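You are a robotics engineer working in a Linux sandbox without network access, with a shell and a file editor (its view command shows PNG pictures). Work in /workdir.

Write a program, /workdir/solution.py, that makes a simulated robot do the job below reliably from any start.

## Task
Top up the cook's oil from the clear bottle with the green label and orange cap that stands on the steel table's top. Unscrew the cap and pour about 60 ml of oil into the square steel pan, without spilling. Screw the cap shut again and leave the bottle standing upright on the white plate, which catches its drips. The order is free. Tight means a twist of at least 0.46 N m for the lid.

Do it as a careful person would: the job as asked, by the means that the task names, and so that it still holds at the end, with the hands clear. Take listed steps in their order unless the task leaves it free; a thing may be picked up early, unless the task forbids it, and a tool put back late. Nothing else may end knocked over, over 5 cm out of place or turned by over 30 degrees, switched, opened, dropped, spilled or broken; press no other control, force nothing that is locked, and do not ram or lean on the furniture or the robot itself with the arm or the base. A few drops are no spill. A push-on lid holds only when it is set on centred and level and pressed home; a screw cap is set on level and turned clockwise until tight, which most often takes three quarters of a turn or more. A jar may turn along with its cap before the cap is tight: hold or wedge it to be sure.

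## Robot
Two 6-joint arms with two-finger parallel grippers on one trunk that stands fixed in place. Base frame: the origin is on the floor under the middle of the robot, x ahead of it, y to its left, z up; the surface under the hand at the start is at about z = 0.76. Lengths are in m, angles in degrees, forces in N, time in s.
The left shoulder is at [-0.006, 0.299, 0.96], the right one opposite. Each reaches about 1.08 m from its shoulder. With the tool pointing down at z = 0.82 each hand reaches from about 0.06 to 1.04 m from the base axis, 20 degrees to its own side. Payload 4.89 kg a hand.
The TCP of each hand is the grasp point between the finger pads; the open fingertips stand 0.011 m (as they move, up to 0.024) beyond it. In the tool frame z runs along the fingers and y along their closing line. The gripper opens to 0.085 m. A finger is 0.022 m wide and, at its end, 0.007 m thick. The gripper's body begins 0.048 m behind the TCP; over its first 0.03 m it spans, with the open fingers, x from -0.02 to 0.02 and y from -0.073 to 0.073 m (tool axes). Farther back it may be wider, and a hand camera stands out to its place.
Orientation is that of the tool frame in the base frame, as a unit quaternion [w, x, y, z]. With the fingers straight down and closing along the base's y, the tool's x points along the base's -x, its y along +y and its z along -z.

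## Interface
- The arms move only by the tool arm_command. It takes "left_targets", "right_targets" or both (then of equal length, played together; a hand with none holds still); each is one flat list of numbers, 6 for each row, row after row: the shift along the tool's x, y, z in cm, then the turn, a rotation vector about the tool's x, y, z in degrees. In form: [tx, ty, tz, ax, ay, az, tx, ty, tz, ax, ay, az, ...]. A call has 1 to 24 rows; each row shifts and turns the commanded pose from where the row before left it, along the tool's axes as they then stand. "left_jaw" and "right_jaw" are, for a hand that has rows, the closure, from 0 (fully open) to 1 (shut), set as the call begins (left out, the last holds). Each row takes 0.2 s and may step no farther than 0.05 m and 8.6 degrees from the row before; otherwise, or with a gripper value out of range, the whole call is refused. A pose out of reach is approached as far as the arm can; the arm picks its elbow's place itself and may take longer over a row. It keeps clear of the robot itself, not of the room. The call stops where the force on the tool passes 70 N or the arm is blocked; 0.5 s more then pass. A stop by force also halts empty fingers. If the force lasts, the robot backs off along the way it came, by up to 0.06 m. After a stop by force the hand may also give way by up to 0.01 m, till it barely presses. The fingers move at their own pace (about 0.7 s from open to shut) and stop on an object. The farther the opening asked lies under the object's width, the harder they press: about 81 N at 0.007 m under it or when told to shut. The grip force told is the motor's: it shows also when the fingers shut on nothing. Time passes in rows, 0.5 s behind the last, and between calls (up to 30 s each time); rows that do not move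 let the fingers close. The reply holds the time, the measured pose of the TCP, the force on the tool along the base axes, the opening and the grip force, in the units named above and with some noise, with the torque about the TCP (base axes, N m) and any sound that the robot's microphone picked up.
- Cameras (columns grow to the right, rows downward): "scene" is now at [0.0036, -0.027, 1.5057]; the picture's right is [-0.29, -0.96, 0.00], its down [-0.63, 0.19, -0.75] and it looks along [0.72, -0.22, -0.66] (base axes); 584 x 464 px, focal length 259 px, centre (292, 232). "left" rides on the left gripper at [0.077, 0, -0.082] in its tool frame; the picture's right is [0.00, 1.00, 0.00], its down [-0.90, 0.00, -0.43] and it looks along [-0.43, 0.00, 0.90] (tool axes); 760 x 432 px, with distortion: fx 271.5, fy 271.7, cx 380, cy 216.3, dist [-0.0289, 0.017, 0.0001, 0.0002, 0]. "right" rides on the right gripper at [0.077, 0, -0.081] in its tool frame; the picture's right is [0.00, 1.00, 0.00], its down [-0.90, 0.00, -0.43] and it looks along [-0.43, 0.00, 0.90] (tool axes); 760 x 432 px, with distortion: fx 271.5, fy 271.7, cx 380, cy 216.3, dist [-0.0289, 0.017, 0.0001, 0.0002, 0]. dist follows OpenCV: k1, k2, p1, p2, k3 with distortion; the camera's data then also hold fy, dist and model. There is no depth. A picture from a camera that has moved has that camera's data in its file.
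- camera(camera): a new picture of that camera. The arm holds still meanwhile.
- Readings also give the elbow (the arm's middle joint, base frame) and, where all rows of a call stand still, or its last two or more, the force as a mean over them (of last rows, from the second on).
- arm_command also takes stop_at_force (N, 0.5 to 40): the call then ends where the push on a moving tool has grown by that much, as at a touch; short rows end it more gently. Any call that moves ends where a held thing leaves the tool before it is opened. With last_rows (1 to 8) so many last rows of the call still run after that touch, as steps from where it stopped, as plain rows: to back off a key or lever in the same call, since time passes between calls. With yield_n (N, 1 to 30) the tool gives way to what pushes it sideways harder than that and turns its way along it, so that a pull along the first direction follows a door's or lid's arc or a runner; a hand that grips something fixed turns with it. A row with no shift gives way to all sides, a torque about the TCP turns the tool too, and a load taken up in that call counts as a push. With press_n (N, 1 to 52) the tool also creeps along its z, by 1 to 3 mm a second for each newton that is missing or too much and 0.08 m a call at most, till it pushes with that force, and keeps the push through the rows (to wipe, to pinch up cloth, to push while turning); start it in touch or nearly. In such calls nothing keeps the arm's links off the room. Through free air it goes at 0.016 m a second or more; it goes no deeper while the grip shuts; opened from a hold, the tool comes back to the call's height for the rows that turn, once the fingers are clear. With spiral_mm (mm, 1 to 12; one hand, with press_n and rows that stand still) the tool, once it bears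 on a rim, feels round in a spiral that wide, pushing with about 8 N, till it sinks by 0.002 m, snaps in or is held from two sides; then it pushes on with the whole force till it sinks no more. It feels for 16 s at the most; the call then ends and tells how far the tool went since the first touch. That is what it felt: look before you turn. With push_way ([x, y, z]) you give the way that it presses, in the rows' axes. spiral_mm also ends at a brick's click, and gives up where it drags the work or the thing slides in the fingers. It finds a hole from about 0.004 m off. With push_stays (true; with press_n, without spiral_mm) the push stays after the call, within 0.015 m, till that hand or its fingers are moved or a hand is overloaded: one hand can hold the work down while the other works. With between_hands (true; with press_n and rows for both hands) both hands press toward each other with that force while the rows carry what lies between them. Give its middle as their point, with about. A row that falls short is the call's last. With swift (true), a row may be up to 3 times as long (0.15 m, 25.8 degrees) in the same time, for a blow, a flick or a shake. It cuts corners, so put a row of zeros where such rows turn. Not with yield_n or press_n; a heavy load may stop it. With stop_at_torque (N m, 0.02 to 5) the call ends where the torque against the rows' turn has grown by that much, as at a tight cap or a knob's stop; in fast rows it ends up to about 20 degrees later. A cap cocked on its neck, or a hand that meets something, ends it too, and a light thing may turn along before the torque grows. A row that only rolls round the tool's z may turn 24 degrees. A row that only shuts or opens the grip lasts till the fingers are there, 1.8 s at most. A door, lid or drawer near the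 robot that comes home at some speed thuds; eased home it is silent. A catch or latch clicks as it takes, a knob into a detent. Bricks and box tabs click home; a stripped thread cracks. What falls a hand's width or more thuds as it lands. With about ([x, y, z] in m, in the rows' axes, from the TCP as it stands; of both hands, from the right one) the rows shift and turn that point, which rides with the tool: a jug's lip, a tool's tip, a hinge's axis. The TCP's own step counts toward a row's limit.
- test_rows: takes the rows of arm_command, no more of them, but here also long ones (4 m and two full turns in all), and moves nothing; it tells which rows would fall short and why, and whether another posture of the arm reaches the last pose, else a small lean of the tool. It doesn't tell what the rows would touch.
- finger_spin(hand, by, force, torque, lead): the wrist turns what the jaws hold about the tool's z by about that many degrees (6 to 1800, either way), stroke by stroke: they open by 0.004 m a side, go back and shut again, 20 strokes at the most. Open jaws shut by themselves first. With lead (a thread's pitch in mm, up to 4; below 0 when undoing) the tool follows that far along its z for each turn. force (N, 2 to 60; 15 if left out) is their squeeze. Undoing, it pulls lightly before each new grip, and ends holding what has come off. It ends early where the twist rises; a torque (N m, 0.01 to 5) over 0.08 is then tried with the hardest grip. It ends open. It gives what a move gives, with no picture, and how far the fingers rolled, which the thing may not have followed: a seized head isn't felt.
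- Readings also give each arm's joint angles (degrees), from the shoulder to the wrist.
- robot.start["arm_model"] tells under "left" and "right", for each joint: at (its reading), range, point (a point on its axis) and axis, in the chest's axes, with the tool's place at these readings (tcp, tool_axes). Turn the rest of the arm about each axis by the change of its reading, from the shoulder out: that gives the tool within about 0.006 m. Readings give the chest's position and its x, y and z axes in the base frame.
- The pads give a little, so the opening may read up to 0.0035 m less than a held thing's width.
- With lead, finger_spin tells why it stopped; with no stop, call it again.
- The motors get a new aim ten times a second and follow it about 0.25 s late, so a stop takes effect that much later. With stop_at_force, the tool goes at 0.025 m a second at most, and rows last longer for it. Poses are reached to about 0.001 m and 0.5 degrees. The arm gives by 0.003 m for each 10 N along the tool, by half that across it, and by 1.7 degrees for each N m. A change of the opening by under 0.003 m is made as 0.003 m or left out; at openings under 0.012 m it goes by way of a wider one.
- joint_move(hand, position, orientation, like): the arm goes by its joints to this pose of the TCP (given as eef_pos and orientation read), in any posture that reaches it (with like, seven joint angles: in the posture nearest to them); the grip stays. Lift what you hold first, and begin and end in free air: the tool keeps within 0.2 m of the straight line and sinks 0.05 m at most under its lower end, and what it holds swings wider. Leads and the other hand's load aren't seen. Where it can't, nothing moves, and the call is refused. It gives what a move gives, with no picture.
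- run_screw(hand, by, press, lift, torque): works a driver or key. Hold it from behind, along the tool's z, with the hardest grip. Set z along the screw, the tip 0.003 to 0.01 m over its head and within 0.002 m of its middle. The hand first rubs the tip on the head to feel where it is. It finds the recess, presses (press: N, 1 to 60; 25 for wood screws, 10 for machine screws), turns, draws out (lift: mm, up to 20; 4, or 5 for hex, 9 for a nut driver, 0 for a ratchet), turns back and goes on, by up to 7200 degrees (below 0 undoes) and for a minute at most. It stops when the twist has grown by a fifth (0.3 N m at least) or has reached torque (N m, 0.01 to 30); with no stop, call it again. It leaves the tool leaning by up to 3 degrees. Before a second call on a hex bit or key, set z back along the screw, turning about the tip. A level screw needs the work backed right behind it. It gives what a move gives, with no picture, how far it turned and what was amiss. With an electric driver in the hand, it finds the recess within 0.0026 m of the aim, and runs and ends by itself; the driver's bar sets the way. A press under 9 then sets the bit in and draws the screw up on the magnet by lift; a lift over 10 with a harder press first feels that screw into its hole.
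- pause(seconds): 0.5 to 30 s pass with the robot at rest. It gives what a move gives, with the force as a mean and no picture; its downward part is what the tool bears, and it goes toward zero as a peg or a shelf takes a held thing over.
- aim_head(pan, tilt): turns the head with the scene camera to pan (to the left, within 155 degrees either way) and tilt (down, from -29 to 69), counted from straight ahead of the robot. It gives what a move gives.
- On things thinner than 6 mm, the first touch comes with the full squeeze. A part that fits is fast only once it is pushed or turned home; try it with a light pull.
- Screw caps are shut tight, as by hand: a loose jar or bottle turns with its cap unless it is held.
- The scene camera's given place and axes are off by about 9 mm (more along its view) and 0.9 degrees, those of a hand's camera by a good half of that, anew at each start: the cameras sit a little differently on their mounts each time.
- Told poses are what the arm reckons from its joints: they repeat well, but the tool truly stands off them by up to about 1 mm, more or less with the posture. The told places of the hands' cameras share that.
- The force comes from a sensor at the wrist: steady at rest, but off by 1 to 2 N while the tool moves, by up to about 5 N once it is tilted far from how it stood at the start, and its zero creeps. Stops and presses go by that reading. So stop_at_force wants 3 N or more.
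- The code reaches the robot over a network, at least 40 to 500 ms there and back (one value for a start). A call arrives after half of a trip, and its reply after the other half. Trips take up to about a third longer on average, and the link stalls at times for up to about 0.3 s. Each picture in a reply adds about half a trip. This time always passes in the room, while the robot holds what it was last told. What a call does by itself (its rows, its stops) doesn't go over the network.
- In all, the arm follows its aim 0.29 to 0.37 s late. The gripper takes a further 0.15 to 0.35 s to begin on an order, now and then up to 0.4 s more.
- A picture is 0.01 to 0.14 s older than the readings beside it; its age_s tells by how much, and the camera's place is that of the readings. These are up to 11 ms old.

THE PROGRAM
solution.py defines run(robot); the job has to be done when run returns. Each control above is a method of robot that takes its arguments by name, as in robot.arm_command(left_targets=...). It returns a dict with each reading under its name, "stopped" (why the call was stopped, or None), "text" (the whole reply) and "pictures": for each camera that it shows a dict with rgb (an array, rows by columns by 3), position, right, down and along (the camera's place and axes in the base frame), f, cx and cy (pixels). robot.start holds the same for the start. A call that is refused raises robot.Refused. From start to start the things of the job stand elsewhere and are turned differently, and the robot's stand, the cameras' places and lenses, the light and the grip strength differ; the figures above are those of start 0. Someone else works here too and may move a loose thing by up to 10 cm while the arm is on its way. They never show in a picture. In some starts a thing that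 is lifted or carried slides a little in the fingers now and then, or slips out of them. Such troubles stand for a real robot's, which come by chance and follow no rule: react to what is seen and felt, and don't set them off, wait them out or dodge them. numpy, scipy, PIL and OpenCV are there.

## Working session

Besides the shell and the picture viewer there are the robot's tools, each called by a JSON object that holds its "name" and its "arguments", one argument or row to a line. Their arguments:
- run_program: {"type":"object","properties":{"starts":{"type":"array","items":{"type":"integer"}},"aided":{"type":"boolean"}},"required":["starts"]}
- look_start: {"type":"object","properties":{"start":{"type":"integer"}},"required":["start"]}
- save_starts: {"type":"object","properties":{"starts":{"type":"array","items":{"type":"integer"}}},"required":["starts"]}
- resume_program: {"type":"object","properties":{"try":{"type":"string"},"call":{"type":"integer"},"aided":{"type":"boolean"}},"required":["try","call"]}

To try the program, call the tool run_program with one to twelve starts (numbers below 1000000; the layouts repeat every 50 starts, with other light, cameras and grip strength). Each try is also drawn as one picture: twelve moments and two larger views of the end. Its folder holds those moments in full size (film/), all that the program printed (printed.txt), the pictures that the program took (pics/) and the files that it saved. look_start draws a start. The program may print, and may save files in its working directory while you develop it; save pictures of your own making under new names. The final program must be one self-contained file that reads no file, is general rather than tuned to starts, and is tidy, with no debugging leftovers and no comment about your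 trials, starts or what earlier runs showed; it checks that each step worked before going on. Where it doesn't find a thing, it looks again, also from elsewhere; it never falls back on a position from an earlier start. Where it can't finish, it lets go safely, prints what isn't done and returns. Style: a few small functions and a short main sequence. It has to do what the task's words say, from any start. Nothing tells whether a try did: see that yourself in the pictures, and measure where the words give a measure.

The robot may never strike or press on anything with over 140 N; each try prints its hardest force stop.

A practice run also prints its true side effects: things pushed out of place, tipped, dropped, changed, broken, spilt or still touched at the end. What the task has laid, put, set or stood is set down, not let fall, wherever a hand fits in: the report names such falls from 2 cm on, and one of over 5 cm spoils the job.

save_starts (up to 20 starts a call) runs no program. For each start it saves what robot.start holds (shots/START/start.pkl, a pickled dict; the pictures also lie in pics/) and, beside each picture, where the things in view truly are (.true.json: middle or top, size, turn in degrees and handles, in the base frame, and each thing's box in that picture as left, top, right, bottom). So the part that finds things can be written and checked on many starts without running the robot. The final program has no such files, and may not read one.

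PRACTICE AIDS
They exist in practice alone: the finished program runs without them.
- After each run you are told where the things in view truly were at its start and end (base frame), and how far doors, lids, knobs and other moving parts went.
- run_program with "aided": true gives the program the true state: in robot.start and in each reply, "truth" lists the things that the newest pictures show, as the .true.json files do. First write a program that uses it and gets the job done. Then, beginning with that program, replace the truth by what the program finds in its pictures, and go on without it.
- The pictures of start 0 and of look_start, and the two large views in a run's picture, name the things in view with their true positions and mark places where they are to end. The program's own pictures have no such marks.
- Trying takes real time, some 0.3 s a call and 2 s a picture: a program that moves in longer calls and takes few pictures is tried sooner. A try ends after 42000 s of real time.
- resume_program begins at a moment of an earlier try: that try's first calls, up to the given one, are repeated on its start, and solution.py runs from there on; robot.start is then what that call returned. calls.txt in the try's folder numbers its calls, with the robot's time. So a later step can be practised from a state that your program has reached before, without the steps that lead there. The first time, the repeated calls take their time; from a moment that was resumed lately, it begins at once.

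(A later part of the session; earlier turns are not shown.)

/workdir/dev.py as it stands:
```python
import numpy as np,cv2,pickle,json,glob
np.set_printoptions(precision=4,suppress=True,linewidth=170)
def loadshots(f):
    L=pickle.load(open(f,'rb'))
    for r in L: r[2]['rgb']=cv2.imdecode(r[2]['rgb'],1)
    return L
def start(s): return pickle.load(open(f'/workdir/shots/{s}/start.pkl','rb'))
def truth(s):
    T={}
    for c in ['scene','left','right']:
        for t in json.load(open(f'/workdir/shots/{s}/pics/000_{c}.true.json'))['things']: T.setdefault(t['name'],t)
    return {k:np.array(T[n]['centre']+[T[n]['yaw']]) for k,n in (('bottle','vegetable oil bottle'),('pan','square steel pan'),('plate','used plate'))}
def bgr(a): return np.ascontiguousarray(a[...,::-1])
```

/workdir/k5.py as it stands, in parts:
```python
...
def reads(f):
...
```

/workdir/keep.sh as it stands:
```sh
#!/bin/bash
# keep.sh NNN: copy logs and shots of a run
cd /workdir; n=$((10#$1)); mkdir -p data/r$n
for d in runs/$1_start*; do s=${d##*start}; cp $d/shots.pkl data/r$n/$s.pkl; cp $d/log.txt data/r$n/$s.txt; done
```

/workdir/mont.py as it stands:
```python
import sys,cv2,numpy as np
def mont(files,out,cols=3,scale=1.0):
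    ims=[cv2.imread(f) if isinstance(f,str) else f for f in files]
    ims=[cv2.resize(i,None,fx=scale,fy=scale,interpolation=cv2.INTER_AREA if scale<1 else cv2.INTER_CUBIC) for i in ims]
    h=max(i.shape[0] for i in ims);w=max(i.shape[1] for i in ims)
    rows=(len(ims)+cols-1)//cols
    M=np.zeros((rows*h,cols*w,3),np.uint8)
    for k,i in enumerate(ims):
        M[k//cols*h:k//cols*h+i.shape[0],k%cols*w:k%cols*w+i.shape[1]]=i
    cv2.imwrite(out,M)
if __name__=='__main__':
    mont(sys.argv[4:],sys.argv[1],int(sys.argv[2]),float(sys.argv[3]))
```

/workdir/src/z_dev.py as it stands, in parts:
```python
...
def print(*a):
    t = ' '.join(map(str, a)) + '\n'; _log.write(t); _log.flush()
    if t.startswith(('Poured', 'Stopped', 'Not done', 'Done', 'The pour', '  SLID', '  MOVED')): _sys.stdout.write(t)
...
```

{"name": "run_program", "arguments": {
  "starts": [70,71,72,73,74,75,76,77],
  "aided": true
}}

```text
start 70: the program ran to its end; ended at 340 s after 232 calls; force stops 0; side effects: spilled 66 ml or g; something was spilt; picture: runs/018_start70/film.png
truly, at the start (base frame, m): vegetable oil bottle middle [0.921, -0.042, 0.896], turned 12.0 degrees; square steel pan middle [0.84, 0.176, 0.81], turned -124.0 degrees; used plate middle [0.733, -0.181, 0.77], turned 26.0 degrees; egg middle [0.504, 0.262, 0.856], turned 1.0 degrees; egg middle [0.524, 0.243, 0.82], turned -7.0 degrees; egg middle [0.533, 0.321, 0.84], turned -20.0 degrees; egg middle [0.499, 0.288, 0.817], turned 36.0 degrees; egg middle [0.562, 0.294, 0.82], turned 135.0 degrees; egg middle [0.499, 0.34, 0.823], turned -55.0 degrees
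truly, at the end (base frame, m): vegetable oil bottle middle [0.738, -0.18, 0.903], turned 22.0 degrees; square steel pan middle [0.84, 0.176, 0.81], turned -124.0 degrees; used plate middle [0.733, -0.181, 0.77], turned 26.0 degrees; lid middle [0.738, -0.18, 1.034], turned 81.0 degrees; egg middle [0.504, 0.262, 0.856], turned 1.0 degrees; egg middle [0.533, 0.321, 0.84], turned -20.0 degrees; egg middle [0.499, 0.34, 0.823], turned -55.0 degrees; egg middle [0.522, 0.383, 0.826], turned 90.0 degrees
Poured about 65 ml.
Done.

start 71: the program ran to its end; ended at 304 s after 236 calls; force stops 0; side effects: spilled 59 ml or g; something was spilt; picture: runs/018_start71/film.png
truly, at the start (base frame, m): vegetable oil bottle middle [0.945, -0.116, 0.896], turned 123.0 degrees; square steel pan middle [0.79, 0.076, 0.81], turned -124.0 degrees; used plate middle [0.661, -0.243, 0.77], turned 48.0 degrees; egg middle [0.454, 0.162, 0.856], turned 1.0 degrees; egg middle [0.483, 0.221, 0.84], turned -20.0 degrees; egg middle [0.474, 0.143, 0.82], turned -7.0 degrees; egg middle [0.449, 0.188, 0.817], turned 36.0 degrees; egg middle [0.512, 0.194, 0.82], turned 135.0 degrees; egg middle [0.449, 0.24, 0.823], turned -55.0 degrees; egg middle [0.472, 0.283, 0.826], turned 90.0 degrees; egg middle [0.515, 0.259, 0.82], turned -18.0 degrees; steel basin middle [0.553, 0.211, 0.822], turned -90.0 degrees; egg middle [0.502, 0.131, 0.785], turned -166.0 degrees; egg middle [0.508, 0.309, 0.827], turned 163.0 degrees; egg middle [0.481, 0.178, 0.785], turned 104.0 degrees; egg middle [0.56, 0.279, 0.822], turned 93.0 degrees
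truly, at the end (base frame, m): vegetable oil bottle middle [0.658, -0.248, 0.903], turned 110.0 degrees; square steel pan middle [0.79, 0.076, 0.81], turned -124.0 degrees; used plate middle [0.661, -0.243, 0.77], turned 48.0 degrees; lid middle [0.658, -0.248, 1.034], turned -173.0 degrees; egg middle [0.454, 0.162, 0.856], turned 1.0 degrees; egg middle [0.483, 0.221, 0.84], turned -20.0 degrees; egg middle [0.472, 0.283, 0.826], turned 90.0 degrees; egg middle [0.56, 0.32, 0.838], turned -32.0 degrees; egg middle [0.508, 0.309, 0.827], turned 163.0 degrees; egg middle [0.449, 0.24, 0.823], turned -55.0 degrees; egg middle [0.515, 0.259, 0.82], turned -18.0 degrees
Poured about 62 ml.
Done.

start 72: the program ran to its end; ended at 312 s after 214 calls; force stops 0; side effects: spilled 56 ml or g; something was spilt; picture: runs/018_start72/film.png
truly, at the start (base frame, m): vegetable oil bottle middle [0.942, -0.181, 0.896], turned 5.0 degrees; square steel pan middle [0.84, 0.076, 0.81], turned -124.0 degrees; used plate middle [0.722, -0.27, 0.77], turned -150.0 degrees; egg middle [0.504, 0.162, 0.856], turned 1.0 degrees; egg middle [0.533, 0.221, 0.84], turned -20.0 degrees; egg middle [0.524, 0.143, 0.82], turned -7.0 degrees; egg middle [0.499, 0.188, 0.817], turned 36.0 degrees; egg middle [0.499, 0.24, 0.823], turned -55.0 degrees; egg middle [0.562, 0.194, 0.82], turned 135.0 degrees; egg middle [0.522, 0.283, 0.826], turned 90.0 degrees; egg middle [0.565, 0.259, 0.82], turned -18.0 degrees; steel basin middle [0.604, 0.211, 0.822], turned -90.0 degrees; egg middle [0.558, 0.309, 0.827], turned 163.0 degrees; egg middle [0.531, 0.178, 0.785], turned 104.0 degrees; egg middle [0.51, 0.219, 0.785], turned -13.0 degrees; egg middle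 [0.552, 0.131, 0.785], turned -166.0 degrees
truly, at the end (base frame, m): vegetable oil bottle middle [0.722, -0.267, 0.903], turned 22.0 degrees; square steel pan middle [0.84, 0.076, 0.81], turned -124.0 degrees; used plate middle [0.722, -0.27, 0.77], turned -150.0 degrees; lid middle [0.722, -0.267, 1.034], turned 74.0 degrees; egg middle [0.504, 0.162, 0.856], turned 1.0 degrees; egg middle [0.533, 0.221, 0.84], turned -20.0 degrees; egg middle [0.522, 0.283, 0.826], turned 90.0 degrees; egg middle [0.499, 0.24, 0.823], turned -55.0 degrees; egg middle [0.558, 0.309, 0.827], turned 163.0 degrees
  SLID left lid [-0.0001  0.0003  0.0086] [0.0016 0.0001 0.0039]
Poured about 62 ml.
Done.

start 73: the program ran to its end; ended at 33 s after 27 calls; force stops 0; side effects: none; picture: runs/018_start73/film.png
truly, at the start (base frame, m): vegetable oil bottle middle [1.014, -0.022, 0.896], turned -52.0 degrees; square steel pan middle [0.79, 0.076, 0.81], turned -124.0 degrees; used plate middle [0.663, -0.388, 0.77], turned -72.0 degrees; egg middle [0.454, 0.162, 0.856], turned 1.0 degrees; egg middle [0.483, 0.221, 0.84], turned -20.0 degrees
truly, at the end (base frame, m): vegetable oil bottle middle [1.014, -0.022, 0.896], turned -52.0 degrees; square steel pan middle [0.79, 0.076, 0.81], turned -124.0 degrees; used plate middle [0.663, -0.388, 0.77], turned -72.0 degrees; egg middle [0.454, 0.162, 0.856], turned 1.0 degrees; egg middle [0.483, 0.221, 0.84], turned -20.0 degrees; egg middle [0.472, 0.283, 0.826], turned 90.0 degrees; egg middle [0.56, 0.32, 0.838], turned -32.0 degrees; egg middle [0.508, 0.309, 0.827], turned 163.0 degrees; egg middle [0.449, 0.24, 0.823], turned -55.0 degrees; egg middle [0.515, 0.259, 0.82], turned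 -18.0 degrees
Stopped: the bottle is out of reach
Not done: pouring the oil, shutting the cap, standing the bottle on the plate.

start 74: the program ran to its end; ended at 313 s after 163 calls; force stops 0; side effects: spilled 83 ml or g; something was spilt; picture: runs/018_start74/film.png
truly, at the start (base frame, m): vegetable oil bottle middle [0.945, -0.193, 0.896], turned 64.0 degrees; square steel pan middle [0.79, 0.076, 0.81], turned -124.0 degrees; used plate middle [0.688, -0.353, 0.77], turned 24.0 degrees; egg middle [0.454, 0.162, 0.856], turned 1.0 degrees; egg middle [0.474, 0.143, 0.82], turned -7.0 degrees; egg middle [0.483, 0.221, 0.84], turned -20.0 degrees; egg middle [0.449, 0.188, 0.817], turned 36.0 degrees; egg middle [0.512, 0.194, 0.82], turned 135.0 degrees; egg middle [0.449, 0.24, 0.823], turned -55.0 degrees; steel basin middle [0.553, 0.211, 0.822], turned -90.0 degrees; egg middle [0.502, 0.131, 0.785], turned -166.0 degrees; egg middle [0.515, 0.259, 0.82], turned -18.0 degrees; egg middle [0.549, 0.131, 0.785], turned 173.0 degrees; egg middle [0.481, 0.178, 0.785], turned 104.0 degrees; egg middle [0.472, 0.283, 0.826], turned 90.0 degrees; egg middle [0.529, 0.173, 0.785], turned 149.0 degrees
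truly, at the end (base frame, m): vegetable oil bottle middle [0.684, -0.347, 0.903], turned 19.0 degrees; square steel pan middle [0.79, 0.076, 0.81], turned -124.0 degrees; used plate middle [0.688, -0.353, 0.77], turned 24.0 degrees; lid middle [0.684, -0.347, 1.034], turned 122.0 degrees; egg middle [0.454, 0.162, 0.856], turned 1.0 degrees; egg middle [0.483, 0.221, 0.84], turned -20.0 degrees; egg middle [0.472, 0.283, 0.826], turned 90.0 degrees; egg middle [0.56, 0.32, 0.838], turned -32.0 degrees; egg middle [0.508, 0.309, 0.827], turned 163.0 degrees; egg middle [0.449, 0.24, 0.823], turned -55.0 degrees; egg middle [0.515, 0.259, 0.82], turned -18.0 degrees
  SLID right vegetable oil bottle [0.0122 0.0003 0.0029] [-0.0215  0.0006  0.0005]
Poured about 58 ml.
  SLID left lid [ 0.0008 -0.0001  0.0095] [-0.     -0.0006  0.0061]
Done.

start 75: the program ran to its end; ended at 278 s after 212 calls; force stops 0; side effects: spilled 64 ml or g; something was spilt; vegetable oil bottle was let fall 3 cm into its place; picture: runs/018_start75/film.png
truly, at the start (base frame, m): vegetable oil bottle middle [1.014, -0.09, 0.896], turned 35.0 degrees; square steel pan middle [0.89, 0.126, 0.81], turned -124.0 degrees; used plate middle [0.778, -0.316, 0.77], turned 112.0 degrees; egg middle [0.554, 0.212, 0.856], turned 1.0 degrees; egg middle [0.574, 0.193, 0.82], turned -7.0 degrees; egg middle [0.583, 0.271, 0.84], turned -20.0 degrees; egg middle [0.549, 0.238, 0.817], turned 36.0 degrees; egg middle [0.549, 0.29, 0.823], turned -55.0 degrees; egg middle [0.612, 0.244, 0.82], turned 135.0 degrees; egg middle [0.602, 0.181, 0.785], turned -166.0 degrees; egg middle [0.572, 0.333, 0.826], turned 90.0 degrees; egg middle [0.56, 0.269, 0.785], turned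 -13.0 degrees; egg middle [0.615, 0.309, 0.82], turned -18.0 degrees; steel basin middle [0.653, 0.261, 0.822], turned -90.0 degrees; egg middle [0.649, 0.181, 0.785], turned 173.0 degrees; egg middle [0.629, 0.223, 0.785], turned 149.0 degrees
truly, at the end (base frame, m): vegetable oil bottle middle [0.703, -0.014, 0.896], turned 53.0 degrees; square steel pan middle [0.89, 0.126, 0.81], turned -124.0 degrees; used plate middle [0.778, -0.316, 0.77], turned 112.0 degrees; egg middle [0.554, 0.212, 0.856], turned 1.0 degrees; egg middle [0.583, 0.271, 0.84], turned -20.0 degrees; egg middle [0.549, 0.29, 0.823], turned -55.0 degrees
Poured about 61 ml.
  SLID right vegetable oil bottle [ 0.0127 -0.0003  0.0025] [0.0054 0.0001 0.0004]
Stopped: the bottle's neck was not seen
Not done: shutting the cap, standing the bottle on the plate.

start 76: the program ran to its end; ended at 312 s after 215 calls; force stops 0; side effects: spilled 66 ml or g; something was spilt; picture: runs/018_start76/film.png
truly, at the start (base frame, m): vegetable oil bottle middle [0.953, -0.03, 0.896], turned 111.0 degrees; square steel pan middle [0.79, 0.176, 0.81], turned -124.0 degrees; used plate middle [0.694, -0.195, 0.77], turned -79.0 degrees; egg middle [0.454, 0.262, 0.856], turned 1.0 degrees; egg middle [0.483, 0.321, 0.84], turned -20.0 degrees; egg middle [0.474, 0.243, 0.82], turned -7.0 degrees; egg middle [0.449, 0.288, 0.817], turned 36.0 degrees
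truly, at the end (base frame, m): vegetable oil bottle middle [0.693, -0.192, 0.903], turned 116.0 degrees; square steel pan middle [0.79, 0.176, 0.81], turned -124.0 degrees; used plate middle [0.694, -0.195, 0.77], turned -79.0 degrees; lid middle [0.693, -0.192, 1.034], turned 171.0 degrees; egg middle [0.454, 0.262, 0.856], turned 1.0 degrees; egg middle [0.483, 0.321, 0.84], turned -20.0 degrees; egg middle [0.449, 0.34, 0.823], turned -55.0 degrees; egg middle [0.472, 0.383, 0.826], turned 90.0 degrees; egg middle [0.512, 0.294, 0.82], turned 135.0 degrees; egg middle [0.474, 0.243, 0.82], turned -7.0 degrees; egg middle [0.515, 0.359, 0.82], turned -18.0 degrees
  SLID right vegetable oil bottle [ 0.0117 -0.0003  0.003 ] [ 0.002  -0.0003  0.0014]
Poured about 69 ml.
Done.

start 77: the program ran to its end; ended at 316 s after 216 calls; force stops 0; side effects: spilled 55 ml or g; something was spilt; picture: runs/018_start77/film.png
truly, at the start (base frame, m): vegetable oil bottle middle [0.962, -0.067, 0.896], turned -69.0 degrees; square steel pan middle [0.84, 0.176, 0.81], turned -124.0 degrees; used plate middle [0.712, -0.296, 0.77], turned 169.0 degrees; egg middle [0.504, 0.262, 0.856], turned 1.0 degrees; egg middle [0.533, 0.321, 0.84], turned -20.0 degrees; egg middle [0.524, 0.243, 0.82], turned -7.0 degrees; egg middle [0.562, 0.294, 0.82], turned 135.0 degrees; egg middle [0.499, 0.288, 0.817], turned 36.0 degrees; egg middle [0.499, 0.34, 0.823], turned -55.0 degrees; steel basin middle [0.604, 0.311, 0.822], turned -90.0 degrees; egg middle [0.565, 0.359, 0.82], turned -18.0 degrees; egg middle [0.552, 0.231, 0.785], turned -166.0 degrees; egg middle [0.522, 0.383, 0.826], turned 90.0 degrees; egg middle [0.599, 0.231, 0.785],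 turned 173.0 degrees; egg middle [0.531, 0.278, 0.785], turned 104.0 degrees; egg middle [0.579, 0.273, 0.785], turned 149.0 degrees
truly, at the end (base frame, m): vegetable oil bottle middle [0.711, -0.298, 0.903], turned -71.0 degrees; square steel pan middle [0.84, 0.176, 0.81], turned -124.0 degrees; used plate middle [0.712, -0.296, 0.77], turned 169.0 degrees; lid middle [0.711, -0.298, 1.034], turned -13.0 degrees; egg middle [0.504, 0.262, 0.856], turned 1.0 degrees; egg middle [0.533, 0.321, 0.84], turned -20.0 degrees; egg middle [0.499, 0.34, 0.823], turned -55.0 degrees; egg middle [0.499, 0.288, 0.817], turned 36.0 degrees; egg middle [0.522, 0.383, 0.826], turned 90.0 degrees
Poured about 59 ml.
Done.
```

```bash
cd /workdir; ./keep.sh 018; cut -c1-220 data/r18/73.txt | grep -v "cam " | tail -22; echo; grep -n -E "SLID|set_down|jaw<|find_ring|serve<|sight_ring|let_go" data/r18/75.txt | cut -c1-260 | tail -42
```

```text
  #9 8.8 arm r calibrate<run [0.5498, -0.2499, 1.2599] F [-0.5, 0.6, -1.0] w 0.0853 0.0  
  #11 11.0 arm r calibrate<run [0.4001, -0.2498, 1.2593] F [-0.5, -0.2, 0.5] w 0.0853 0.2  
= fit_pads (array([ 0.0057, -0.0018, -0.0083]), np.float32(0.77950823)) 
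= calibrate None [ 0.0793  0.0025 -0.0909]
  #13 12.6 arm l survey<__init__<run [0.4194, 0.2002, 1.2701] F [-1.3, 1.1, 0.1] w 0.0853 0.0  
  #15 13.9 arm r survey<__init__<run [0.4199, -0.2, 1.2702] F [-0.5, -0.8, -0.6] w 0.0853 0.2  
  #17 15.7 arm l survey<__init__<run [0.5008, 0.1993, 1.2706] F [-1.2, 0.5, 0.9] w 0.0853 0.1  
  #19 17.2 arm r survey<__init__<run [0.4997, -0.2002, 1.2703] F [-0.3, -0.6, -1.1] w 0.0853 0.1  
= find [0.788 0.072] pan_score
= find [ 0.664 -0.396] plate_score
= survey None (array([ 1.0356, -0.0267]), array([0.788, 0.072]), array([ 0.664, -0.396]), 7)
= choose_work_spot (array([ 0.608, -0.128]), np.int64(45)) 
= choose_carrier right 30
  #21 22.7 arm l park<take_by_cap<carry [0.4505, 0.3003, 1.2597] F [0.2, -0.7, 0.4] w 0.0853 0.0  
  #22 25.6 arm r sight_cap<grip_cap<take_by_cap [0.898, -0.0835, 1.1921] F [1.9, -3.0, 0.6] w 0.0853 0.0  
= cap_near [ 1.0181 -0.0206] 
  #24 27.4 arm r sight_cap<grip_cap<take_by_cap [0.9569, -0.0456, 1.0671] F [1.1, -2.7, 1.8] w 0.0853 0.1  
= cap_near [ 1.0533 -0.0121] 
Stopped: the bottle is out of reach
  #26 29.0 arm r park<let_go<run [0.9213, -0.0613, 1.1794] F [1.4, -2.9, 1.3] w 0.0853 0.0  
  #27 32.6 arm r park<let_go<run [0.4509, -0.3017, 1.26] F [-0.4, 0.0, -0.5] w 0.0853 0.1  
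Not done: pouring the oil, shutting the cap, standing the bottle on the plate.

44:= set_down True 
45:  #32 46.9 arm r jaw<release<carry [0.6694, -0.0492, 1.0309] F [0.0, -0.1, 0.7] w 0.0851 0.0  
76:  #57 84.9 arm l jaw<grip_cap<hold_bottle [0.6667, -0.052, 1.0359] F [-0.3, -0.5, 0.3] w 0.0363 58.5  
82:  #62 94.2 arm r jaw<grip_body<hold_bottle [0.666, -0.0527, 0.8844] F [-0.1, -3.5, 0.3] w 0.0715 31.4  
85:  #65 122.1 arm l sight_ring<unscrew<run [0.6546, -0.0283, 1.0939] F [1.0, -1.1, -0.8] w 0.0363 57.3  
86:  #66 cam left sight_ring<unscrew<run [22] tle[0.667, -0.05, 0.897] 47.0 0 pan[0.89, 0.126, 0.81] -124.0 0 ate[0.778, -0.316, 0.77] 112.0 0 lid[0.654, -0.029, 1.085] 27.0 0
87:= find_ring [ 0.6676 -0.0504] 
92:  #69 129.3 arm r serve<serve<pour [0.6657, -0.0524, 0.9648] F [0.5, 0.0, -8.2] w 0.0713 30.2  
93:  #70 cam left pan_stays<serve<serve [24] tle[0.667, -0.051, 0.975] 49.0 0 pan[0.89, 0.126, 0.81] -124.0 0 ate[0.778, -0.316, 0.77] 112.0 0 lid[0.722, 0.181, 1.172] -115.0 20
95:  #71 134.7 arm r serve<serve<pour [0.7653, -0.2243, 0.9494] F [-0.2, -0.5, -7.9] w 0.0713 29.9  
96:  #72 cam left pan_stays<serve<serve [25] tle[0.767, -0.223, 0.96] 34.0 0 pan[0.89, 0.126, 0.81] -124.0 0 ate[0.778, -0.316, 0.77] 112.0 0 lid[0.722, 0.181, 1.172] -115.0 20
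98:  #73 140.1 arm r serve<serve<pour [0.7425, -0.1874, 0.9503] F [-0.2, -0.2, -8.0] w 0.0715 32.0  
99:  #74 cam left pan_stays<serve<serve [26] tle[0.74, -0.178, 0.953] 31.0 72 pan[0.89, 0.126, 0.81] -124.0 0 ate[0.778, -0.316, 0.77] 112.0 0 lid[0.722, 0.181, 1.172] -115.0 20
284:  #189 227.9 arm r serve<serve<pour [0.7638, -0.223, 0.9491] F [0.2, -0.1, -7.5] w 0.0713 30.3  
285:  #190 233.0 arm r serve<serve<pour [0.6647, -0.0522, 0.9661] F [0.3, -0.2, -7.8] w 0.0713 30.5  
286:  #191 234.2 arm r set_down<serve<serve [0.6649, -0.0522, 0.9645] F [0.7, -0.3, -7.9] w 0.0713 29.9 stopped in row 3 (right hand): the force on the tool changed by as much as was asked; the commanded pose now l 
287:= set_down False 
290:  #193 239.8 arm l sight_ring<screw_on<run [0.6568, -0.0318, 1.0918] F [0.9, 0.2, -0.4] w 0.0363 57.5  
291:  #194 cam left sight_ring<screw_on<run [84] tle[0.665, -0.052, 0.97] 51.0 11 pan[0.89, 0.126, 0.81] -124.0 0 ate[0.778, -0.316, 0.77] 112.0 0 lid[0.656, -0.032, 1.083] 26.0 1
292:  SLID right vegetable oil bottle [ 0.0127 -0.0003  0.0025] [0.0054 0.0001 0.0004]
293:= find_ring None 
294:  #195 241.2 arm l sight_ring<screw_on<run [0.6445, -0.0108, 1.1149] F [1.0, -0.4, -0.6] w 0.0363 57.5  
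295:  #196 cam left sight_ring<screw_on<run [85] tle[0.665, -0.052, 0.97] 51.0 11 pan[0.89, 0.126, 0.81] -124.0 0 ate[0.778, -0.316, 0.77] 112.0 0 lid[0.644, -0.011, 1.106] 26.0 0
296:= find_ring None 
297:  #197 242.9 arm l sight_ring<screw_on<run [0.6615, -0.0392, 1.0897] F [-5.4, 8.0, 10.5] w 0.0363 57.3  
298:  #198 cam left sight_ring<screw_on<run [86] tle[0.667, -0.055, 0.967] 51.0 12 pan[0.89, 0.126, 0.81] -124.0 0 ate[0.778, -0.316, 0.77] 112.0 0 lid[0.661, -0.04, 1.081] 26.0 0
299:= find_ring None 
300:  #199 244.6 arm l sight_ring<screw_on<run [0.6316, 0.0079, 1.099] F [0.7, -1.1, -1.8] w 0.0363 56.9  
301:  #200 cam left sight_ring<screw_on<run [87] tle[0.666, -0.052, 0.97] 51.0 11 pan[0.89, 0.126, 0.81] -124.0 0 ate[0.778, -0.316, 0.77] 112.0 0 lid[0.631, 0.007, 1.091] 26.0 0
302:= find_ring None 
304:  #201 246.1 arm r let_go<run [0.6656, -0.0525, 0.9621] F [0.9, -0.1, -8.1] w 0.0713 29.6 stopped in row 3 (right hand): the force on the tool changed by as much as was asked; the commanded pose now l 
305:  #202 248.0 arm r jaw<release<let_go [0.6647, -0.0524, 0.9617] F [0.5, -0.1, 0.1] w 0.0849 0.1  
306:  #203 250.0 arm r release<let_go<run [0.5804, -0.1379, 0.9615] F [1.2, -0.1, 0.5] w 0.0851 0.0  
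307:  #204 252.0 arm r park<let_go<run [0.5598, -0.149, 1.1802] F [0.4, 0.0, 0.2] w 0.0849 0.2  
308:  #205 255.5 joi r swing<park<let_go [0.4504, -0.3005, 1.2602] F [0.0, 0.3, -0.3] w 0.0849 0.0  
309:  #206 260.6 arm l let_go<run [0.6315, 0.0073, 0.9891] F [0.3, -0.7, -0.6] w 0.0363 57.5  
310:  #207 265.6 arm l let_go<run [0.6326, 0.0081, 0.8847] F [0.9, -0.9, -0.6] w 0.0363 57.4  
311:  #208 267.9 arm l let_go<run [0.6324, 0.0081, 0.8554] F [0.2, 0.0, -0.6] w 0.0363 57.1 stopped in row 8 (left hand): the force on the tool changed by as much as was asked; the commanded pose now li 
312:  #209 270.3 arm l jaw<release<let_go [0.6323, 0.0081, 0.8556] F [0.7, -0.3, -0.8] w 0.0851 0.1  
313:  #210 272.5 arm l release<let_go<run [0.632, 0.0082, 0.9761] F [0.8, -0.1, -0.9] w 0.0851 0.0  
314:  #211 274.4 arm l park<let_go<run [0.609, 0.0241, 1.1792] F [0.8, -0.3, -1.0] w 0.0851 0.0  
315:  #212 278.4 arm l park<let_go<run [0.4504, 0.2996, 1.2602] F [0.7, 0.0, -0.3] w 0.0851 0.0  
```

```bash
cd /workdir; for s in 74 76; do echo == $s; grep -n -B7 -A3 -E "SLID right" data/r18/$s.txt | cut -c1-210; grep -E "^= (measure|roll|set_down|find_ring)|grip_body" data/r18/$s.txt | cut -c1-150; done; for s in 70 71 72 75 77; do echo == $s;  grep -E "^= (measure|roll|find_ring)|grip_body" data/r18/$s.txt | sed 's/= measure None full//; s/= roll None//; s/.*grip_body.* w /GRIP /; s/= find_ring//' | tr '\n' '|'; echo; done
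```

```text
== 74
92-= find_ring [ 0.6113 -0.1275] 
93-  #71 147.8 arm l watch<pour<run [0.6252, 0.1494, 1.1794] F [0.2, -0.3, 0.5] w 0.036 65.5  
94-  #72 cam left watch<pour<run [24] tle[0.612, -0.127, 0.897] 47.0 0 pan[0.79, 0.076, 0.81] -124.0 0 ate[0.688, -0.353, 0.77] 24.0 0 lid[0.627, 0.149, 1.173] -80.0 20
95-= find [0.792 0.072] pan_score
96-= route (array([ 0.68, -0.18]), 0.08) 
97-  #73 150.9 arm r serve<serve<pour [0.6103, -0.1289, 0.9655] F [0.7, -1.7, -8.8] w 0.0704 24.5  
98-  #74 cam left pan_stays<serve<serve [25] tle[0.611, -0.129, 0.944] 49.0 0 pan[0.79, 0.076, 0.81] -124.0 0 ate[0.688, -0.353, 0.77] 24.0 0 lid[0.627, 0.149, 1.173] -80.0 20
99:  SLID right vegetable oil bottle [0.0122 0.0003 0.0029] [-0.0215  0.0006  0.0005]
100-= find [0.792 0.072] pan_score
101-  #75 156.2 arm r serve<serve<pour [0.71, -0.3024, 0.9495] F [0.6, -2.4, -8.2] w 0.0704 25.0  
102-  #76 cam left pan_stays<serve<serve [26] tle[0.711, -0.302, 0.928] 34.0 1 pan[0.79, 0.076, 0.81] -124.0 0 ate[0.688, -0.353, 0.77] 24.0 0 lid[0.627, 0.149, 1.173] -80.0 20
= set_down True 
  #66 114.0 arm r jaw<grip_body<hold_bottle [0.6093, -0.1293, 0.885] F [-0.4, -4.5, -0.7] w 0.0707 25.8  
= find_ring [ 0.6113 -0.1275] 
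= measure None full 875.0 poured 0.0
= roll None aim 83.87 dip 84.00
= measure None full 875.0 poured 57.8
= set_down False 
= find_ring [ 0.608  -0.1278] 
= find_ring [ 0.6077 -0.1278] 
= set_down True 
== 76
97-  #73 cam left pan_stays<serve<serve [25] tle[0.606, -0.001, 0.976] 134.0 0 pan[0.79, 0.176, 0.81] -124.0 0 ate[0.694, -0.195, 0.77] -79.0 0 lid[0.628, 0.229, 1.175] -45.0 21
98-= find [0.788 0.172] pan_score
99-  #74 137.8 arm r serve<serve<pour [0.7046, -0.176, 0.9499] F [0.7, -2.5, -9.6] w 0.0713 34.1  
100-  #75 cam left pan_stays<serve<serve [26] tle[0.707, -0.174, 0.959] 118.0 0 pan[0.79, 0.176, 0.81] -124.0 0 ate[0.694, -0.195, 0.77] -79.0 0 lid[0.628, 0.229, 1.175] -45.0 21
101-= find [0.788 0.172] pan_score
102-  #76 143.2 arm r serve<serve<pour [0.6828, -0.1384, 0.9507] F [0.3, -2.9, -10.6] w 0.0713 35.8  
103-  #77 cam left pan_stays<serve<serve [27] tle[0.683, -0.136, 0.951] 107.0 71 pan[0.79, 0.176, 0.81] -124.0 0 ate[0.694, -0.195, 0.77] -79.0 0 lid[0.628, 0.229, 1.175] -45.0 21
104:  SLID right vegetable oil bottle [ 0.0117 -0.0003  0.003 ] [ 0.002  -0.0003  0.0014]
105-= find [0.788 0.172] pan_score
106-  #78 144.8 arm r roll<read<approach [0.682, -0.1383, 0.951] F [0.8, -2.8, -10.6] w 0.0713 35.4  
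107-  #79 cam right read<approach<dose [28] tle[0.683, -0.135, 0.951] 107.0 71 pan[0.79, 0.176, 0.81] -124.0 0 ate[0.694, -0.195, 0.77] -79.0 0 lid[0.628, 0.229, 1.175] -45.0 21
= set_down True 
  #65 98.6 arm r jaw<grip_body<hold_bottle [0.6052, -0.0049, 0.8857] F [2.5, -6.1, -1.6] w 0.0713 35.7  
= find_ring [ 0.6061 -0.002 ] 
= measure None full 1032.6 poured 0.0
= roll None aim 80.42 dip 80.03
= measure None full 1032.6 poured 21.9
= roll None aim 80.75 dip 80.32
= measure None full 1032.6 poured 42.9
= roll None aim 80.90 dip 80.55
= measure None full 1032.6 poured 55.6
= roll None aim 80.97 dip 80.67
= measure None full 1032.6 poured 69.4
= set_down False 
= find_ring [ 0.6055 -0.0032] 
= find_ring [ 0.6055 -0.0032] 
= set_down True 
== 70
GRIP 0.0718 26.8  | [0.6243 0.0163] | 1047.7 poured 0.0| aim 80.09 dip 79.77| 1047.7 poured 10.8| aim 80.52 dip 80.40| 1047.7 poured 27.3| aim 80.80 dip 80.72| 1047.7 poured 43.7| aim 80.95 dip 80.77| 1047.7 poured 54.4| aim 81.01 dip 81.07| 1047.7 poured 64.5| [0.624  0.0169] | [0.6237 0.0169] |
== 71
GRIP 0.0713 26.0  | [ 0.5561 -0.0479] | 830.9 poured 0.0| aim 84.83 dip 84.65| 830.9 poured 11.0| aim 85.26 dip 85.17| 830.9 poured 26.5| aim 85.55 dip 85.63| 830.9 poured 44.1| aim 85.69 dip 85.60| 830.9 poured 54.0| aim 85.76 dip 85.67| 830.9 poured 61.6| [ 0.5561 -0.0473] | [ 0.5564 -0.047 ] |
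== 72
GRIP 0.0715 30.3  | [ 0.5907 -0.1104] | 1023.4 poured 0.0| aim 80.62 dip 80.72| 1023.4 poured 24.1| aim 80.93 dip 80.88| 1023.4 poured 38.2| aim 81.12 dip 81.16| 1023.4 poured 51.3| aim 81.20 dip 81.12| 1023.4 poured 61.5| [ 0.5913 -0.1101] | [ 0.5907 -0.1104] |
== 75
GRIP 0.0715 31.4  | [ 0.6676 -0.0504] | 1053.5 poured 0.0| aim 79.96 dip 79.90| 1053.5 poured 14.9| aim 80.35 dip 80.09| 1053.5 poured 29.1| aim 80.62 dip 80.65| 1053.5 poured 46.5| aim 80.74 dip 80.65| 1053.5 poured 55.0| aim 80.81 dip 80.62| 1053.5 poured 61.2| None | None | None | None |
== 77
GRIP 0.0715 32.1  | [ 0.6897 -0.0304] | 924.6 poured 0.0| aim 82.78 dip 82.87| 924.6 poured 18.5| aim 83.14 dip 83.08| 924.6 poured 30.4| aim 83.40 dip 83.51| 924.6 poured 47.5| aim 83.51 dip 83.45| 924.6 poured 59.2| [ 0.6897 -0.0298] | [ 0.69   -0.0304] |
```

```bash
cd /workdir; sed -n '276,292p' data/r18/75.txt | cut -c1-330; grep -E "^ *(189|190|191|192|201|202) " runs/018_start75/calls.txt | cut -c1-400; ls runs/018_start75 runs/018_start75/film
```

```text
= read 991.5456 aim 77.09 tilt 77.22 t 220.0
  #185 221.2 arm r roll<read<measure [0.743, -0.1879, 0.9499] F [0.4, 0.1, -7.4] w 0.0715 32.0  
  #186 cam right read<measure<dose [82] tle[0.74, -0.178, 0.952] 31.0 77 pan[0.89, 0.126, 0.81] -124.0 0 ate[0.778, -0.316, 0.77] 112.0 0 lid[0.722, 0.181, 1.172] -115.0 20
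= read 989.8812 aim 76.62 tilt 76.79 t 221.2
  #187 222.5 arm r roll<read<measure [0.7433, -0.1879, 0.9505] F [0.4, 0.0, -7.5] w 0.0715 32.1  
  #188 cam right read<measure<dose [83] tle[0.74, -0.178, 0.953] 31.0 76 pan[0.89, 0.126, 0.81] -124.0 0 ate[0.778, -0.316, 0.77] 112.0 0 lid[0.722, 0.181, 1.172] -115.0 20
= read 991.9176 aim 76.15 tilt 76.46 t 222.5
= measure None full 1053.5 poured 61.2
  #189 227.9 arm r serve<serve<pour [0.7638, -0.223, 0.9491] F [0.2, -0.1, -7.5] w 0.0713 30.3  
  #190 233.0 arm r serve<serve<pour [0.6647, -0.0522, 0.9661] F [0.3, -0.2, -7.8] w 0.0713 30.5  
  #191 234.2 arm r set_down<serve<serve [0.6649, -0.0522, 0.9645] F [0.7, -0.3, -7.9] w 0.0713 29.9 stopped in row 3 (right hand): the force on the tool changed by as much as was asked; the commanded pose now l 
= set_down False 
Poured about 61 ml.
  #192 238.6 arm l screw_on<run [0.6657, -0.0467, 1.1163] F [-7.4, 12.6, 3.0] w 0.0363 57.5  
  #193 239.8 arm l sight_ring<screw_on<run [0.6568, -0.0318, 1.0918] F [0.9, 0.2, -0.4] w 0.0363 57.5  
  #194 cam left sight_ring<screw_on<run [84] tle[0.665, -0.052, 0.97] 51.0 11 pan[0.89, 0.126, 0.81] -124.0 0 ate[0.778, -0.316, 0.77] 112.0 0 lid[0.656, -0.032, 1.083] 26.0 1
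  SLID right vegetable oil bottle [ 0.0127 -0.0003  0.0025] [0.0054 0.0001 0.0004]
189 227.9 s arm_command
190 233.0 s arm_command
191 234.2 s arm_command
192 238.6 s arm_command
201 246.1 s arm_command
202 248.0 s arm_command
runs/018_start75:
calls.txt
film
film.png
log.txt
pics
printed.txt
shots.pkl
solution.py

runs/018_start75/film:
00_0s.png
01_16s.png
02_35s.png
03_52s.png
04_65s.png
05_83s.png
06_119s.png
07_143s.png
08_167s.png
09_199s.png
10_240s.png
11_278s.png
```

View /workdir/runs/018_start75/film.png

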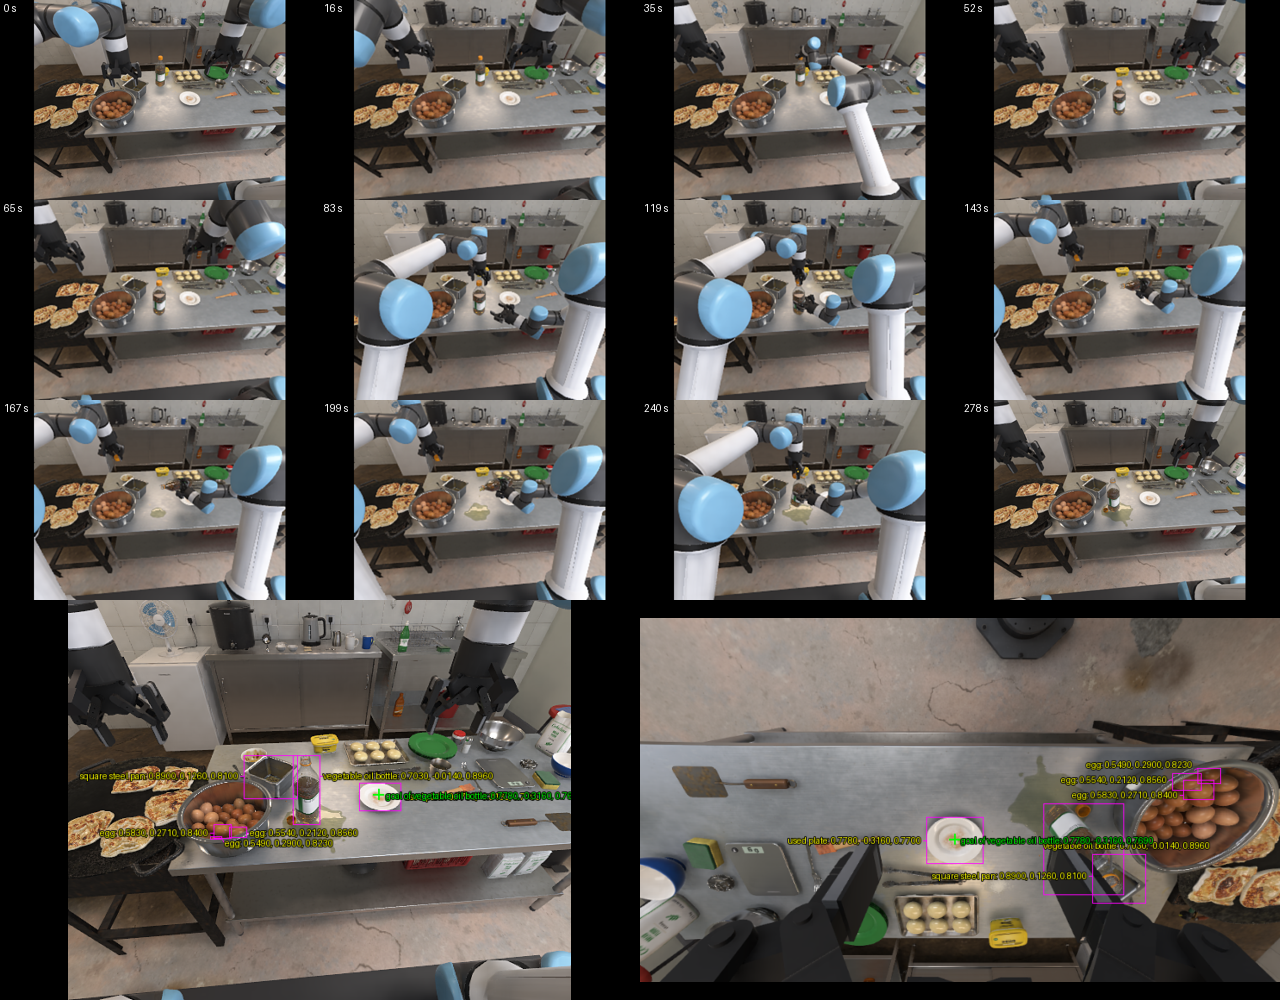

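```bash
cd /workdir; grep -B5 -A1 "SLID" data/r18/72.txt | cut -c1-250; echo; grep -B9 -A8 "SLID left" data/r18/74.txt | cut -c1-220; echo; grep -h "set_down<" data/r1[348]/*.txt | grep stopped | awk '{print $5,$8,$12}' | sed 's/[],]//g' | sort | awk '{printf "%s %s %s | ", substr($1,10,5),$2,$3}'
```

```text
  #68 124.6 arm l sight_ring<unscrew<run [0.5794, -0.0879, 1.0936] F [0.0, -1.0, 0.5] w 0.0365 63.4  
  #69 cam left sight_ring<unscrew<run [23] tle[0.592, -0.11, 0.897] 44.0 0 pan[0.84, 0.076, 0.81] -124.0 0 ate[0.722, -0.27, 0.77] -150.0 0 lid[0.579, -0.088, 1.085] 4.0 0
= find_ring [ 0.5907 -0.1104] 
  #70 129.2 arm l watch<pour<run [0.6761, 0.1449, 1.1802] F [0.3, -0.2, -1.1] w 0.0365 62.2  
  #71 cam left watch<pour<run [24] tle[0.592, -0.11, 0.897] 44.0 0 pan[0.84, 0.076, 0.81] -124.0 0 ate[0.722, -0.27, 0.77] -150.0 0 lid[0.676, 0.145, 1.176] -138.0 21
  SLID left lid [-0.0001  0.0003  0.0086] [0.0016 0.0001 0.0039]
= find [0.84  0.076] pan_score

  #123 207.6 arm r serve<serve<pour [0.7069, -0.2979, 0.9503] F [0.3, -2.8, -7.8] w 0.0707 24.4  
  #124 212.4 arm r serve<serve<pour [0.6091, -0.1293, 0.9645] F [0.7, -2.5, -7.4] w 0.0707 24.5  
  #125 216.8 arm r set_down<serve<serve [0.6092, -0.129, 0.9189] F [0.6, -2.5, -6.8] w 0.0707 24.7 stopped in row 16 (right hand): the force on the tool changed by as much as was asked; the commanded pose now  
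  #126 218.1 arm r set_down<serve<serve [0.6095, -0.129, 0.9189] F [0.5, -2.6, -5.1] w 0.0707 25.2 stopped in row 2 (right hand): the force on the tool changed by as much as was asked; the commanded pose now l 
= set_down False 
Poured about 58 ml.
  #127 222.7 arm l screw_on<run [0.611, -0.1271, 1.1153] F [-0.5, 0.4, 0.4] w 0.036 64.8  
  #128 224.1 arm l sight_ring<screw_on<run [0.6014, -0.1043, 1.0941] F [0.2, -0.4, 0.3] w 0.036 65.0  
  #129 cam left sight_ring<screw_on<run [50] tle[0.61, -0.13, 0.897] 49.0 1 pan[0.79, 0.076, 0.81] -124.0 0 ate[0.688, -0.353, 0.77] 24.0 0 lid[0.602, -0.104, 1.088] 60.0 1
  SLID left lid [ 0.0008 -0.0001  0.0095] [-0.     -0.0006  0.0061]
= find_ring [ 0.608  -0.1278] 
  #130 225.8 arm l sight_ring<screw_on<run [0.6015, -0.1045, 1.0947] F [0.3, -0.2, -0.2] w 0.036 65.1  
  #131 cam left sight_ring<screw_on<run [51] tle[0.61, -0.13, 0.897] 49.0 1 pan[0.79, 0.076, 0.81] -124.0 0 ate[0.688, -0.353, 0.77] 24.0 0 lid[0.602, -0.105, 1.088] 60.0 1
= find_ring [ 0.6077 -0.1278] 
  #132 228.1 arm l screw_on<run [0.6069, -0.1272, 1.0649] F [-0.1, 0.2, 0.3] w 0.036 65.3  
  #133 232.4 arm l screw_on<run [0.6074, -0.1271, 1.0375] F [-0.4, 0.8, 0.4] w 0.036 65.1 stopped in row 17 (left hand): the force on the tool changed by as much as was asked; the commanded pose now l 
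  #134 252.9 fin l tighten<screw_on<run [0.6076, -0.1278, 1.0347] F [-0.1, -0.1, 0.0] w 0.0527 0.0 the twist at the wrist rose to the torque asked for ['fingers rolled: 248.0', 'strokes: 3']
= tighten True 

carry 1.0297 -4.6 | carry 1.0299 -4.3 | carry 1.0307 -5.2 | carry 1.0322 -5.8 | carry 1.0323 -4.6 | carry 1.0325 -4.9 | carry 1.0326 -5.3 | carry 1.0327 -5.1 | carry 1.0336 -7.7 | carry 1.034 -6.2 | carry 1.0344 -5.1 | carry 1.0344 -6.7 | carry 1.0346 -5.8 | carry 1.0347 -5.3 | carry 1.0348 -6.7 | carry 1.0351 -8.5 | carry 1.0357 -5.6 | carry 1.0362 -4.2 | carry 1.0364 -4.8 | carry 1.0368 -6.8 | carry 1.0413 -7.8 | carry 1.0414 -4.3 | carry 1.0417 -3.8 | carry 1.0419 -4.6 | carry 1.0421 -4.7 | carry 1.0422 -4.8 | carry 1.0424 -4.3 | carry 1.0424 -5.1 | carry 1.0424 -5.4 | carry 1.0426 -4.7 | carry 1.0426 -7.9 | carry 1.0428 -4.5 | carry 1.0428 -4.7 | carry 1.0428 -8.6 | carry 1.0429 -5.6 | carry 1.043 -6.1 | carry 1.0431 -5.1 | carry 1.0431 -5.4 | carry 1.0432 -5.7 | serve 0.8843 -4.7 | serve 0.8846 -6.2 | serve 0.8851 -5.4 | serve 0.8841 -6.8 | serve 0.8844 -4.8 | serve 0.8845 -4.4 | serve 0.8846 -3.8 | serve 0.8848 -4.7 | serve 0.8848 -7.9 | serve 0.8849 -1.7 | serve 0.8849 -3.4 | serve 0.8851 -3.7 | serve 0.8851 -6.1 | serve 0.8869 -2.2 | serve 0.8874 -0.4 | serve 0.8874 0.0 | serve 0.8877 -0.7 | serve 0.8877 -3.5 | serve 0.8888 -3.5 | serve 0.8888 -3.5 | serve 0.8951 -5.5 | serve 0.8951 -6.7 | serve 0.9189 -5.1 | serve 0.9189 -6.8 | serve 0.9645 -7.9 | 
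```

```bash
cd /workdir; cat > k11.py <<'E'
from k5 import *
ims=[]
L=loadshots('data/r18/73.pkl')
for x in L[-2:]: ims.append(bgr(x[2]['rgb'])); print(x[0],x[3])
for s in (74,76,70,77):
    R=[r for r in reads(f'r18/{s}') if r[0]=='measure']
    ims.append(bgr(R[2][1].rgb))
mont(ims,'v/m.png',2,1)
E
python3 k11.py
```

```text
sight_cap<grip_cap<take_by_cap [{'name': 'vegetable oil bottle', 'centre': [1.014, -0.022, 0.896], 'size': [0.08, 0.08, 0.273], 'yaw': -52.0, 'tilt': 0, 'foot_top_z': [0.76, 1.033]}, {'name': 'square steel pan', 'centre': [0.79, 0.076, 0.81], 'size': [0.169, 0.153, 0.1], 'yaw': -124.0, 'tilt': 0, 'foot_top_z': [0.76, 0.86]}, {'name': 'used plate', 'centre': [0.663, -0.388, 0.77], 'size': [0.17, 0.167, 0.02], 'yaw': -72.0, 'tilt': 0, 'foot_top_z': [0.76, 0.78]}, {'name': 'lid', 'centre': [1.014, -0.022, 1.027], 'size': [0.037, 0.037, 0.018], 'yaw': -52.0, 'tilt': 0, 'foot_top_z': [1.018, 1.036]}]
sight_cap<grip_cap<take_by_cap [{'name': 'vegetable oil bottle', 'centre': [1.014, -0.022, 0.896], 'size': [0.08, 0.08, 0.273], 'yaw': -52.0, 'tilt': 0, 'foot_top_z': [0.76, 1.033]}, {'name': 'square steel pan', 'centre': [0.79, 0.076, 0.81], 'size': [0.169, 0.153, 0.1], 'yaw': -124.0, 'tilt': 0, 'foot_top_z': [0.76, 0.86]}, {'name': 'used plate', 'centre': [0.663, -0.388, 0.77], 'size': [0.17, 0.167, 0.02], 'yaw': -72.0, 'tilt': 0, 'foot_top_z': [0.76, 0.78]}, {'name': 'lid', 'centre': [1.014, -0.022, 1.027], 'size': [0.037, 0.037, 0.018], 'yaw': -52.0, 'tilt': 0, 'foot_top_z': [1.018, 1.036]}]
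```

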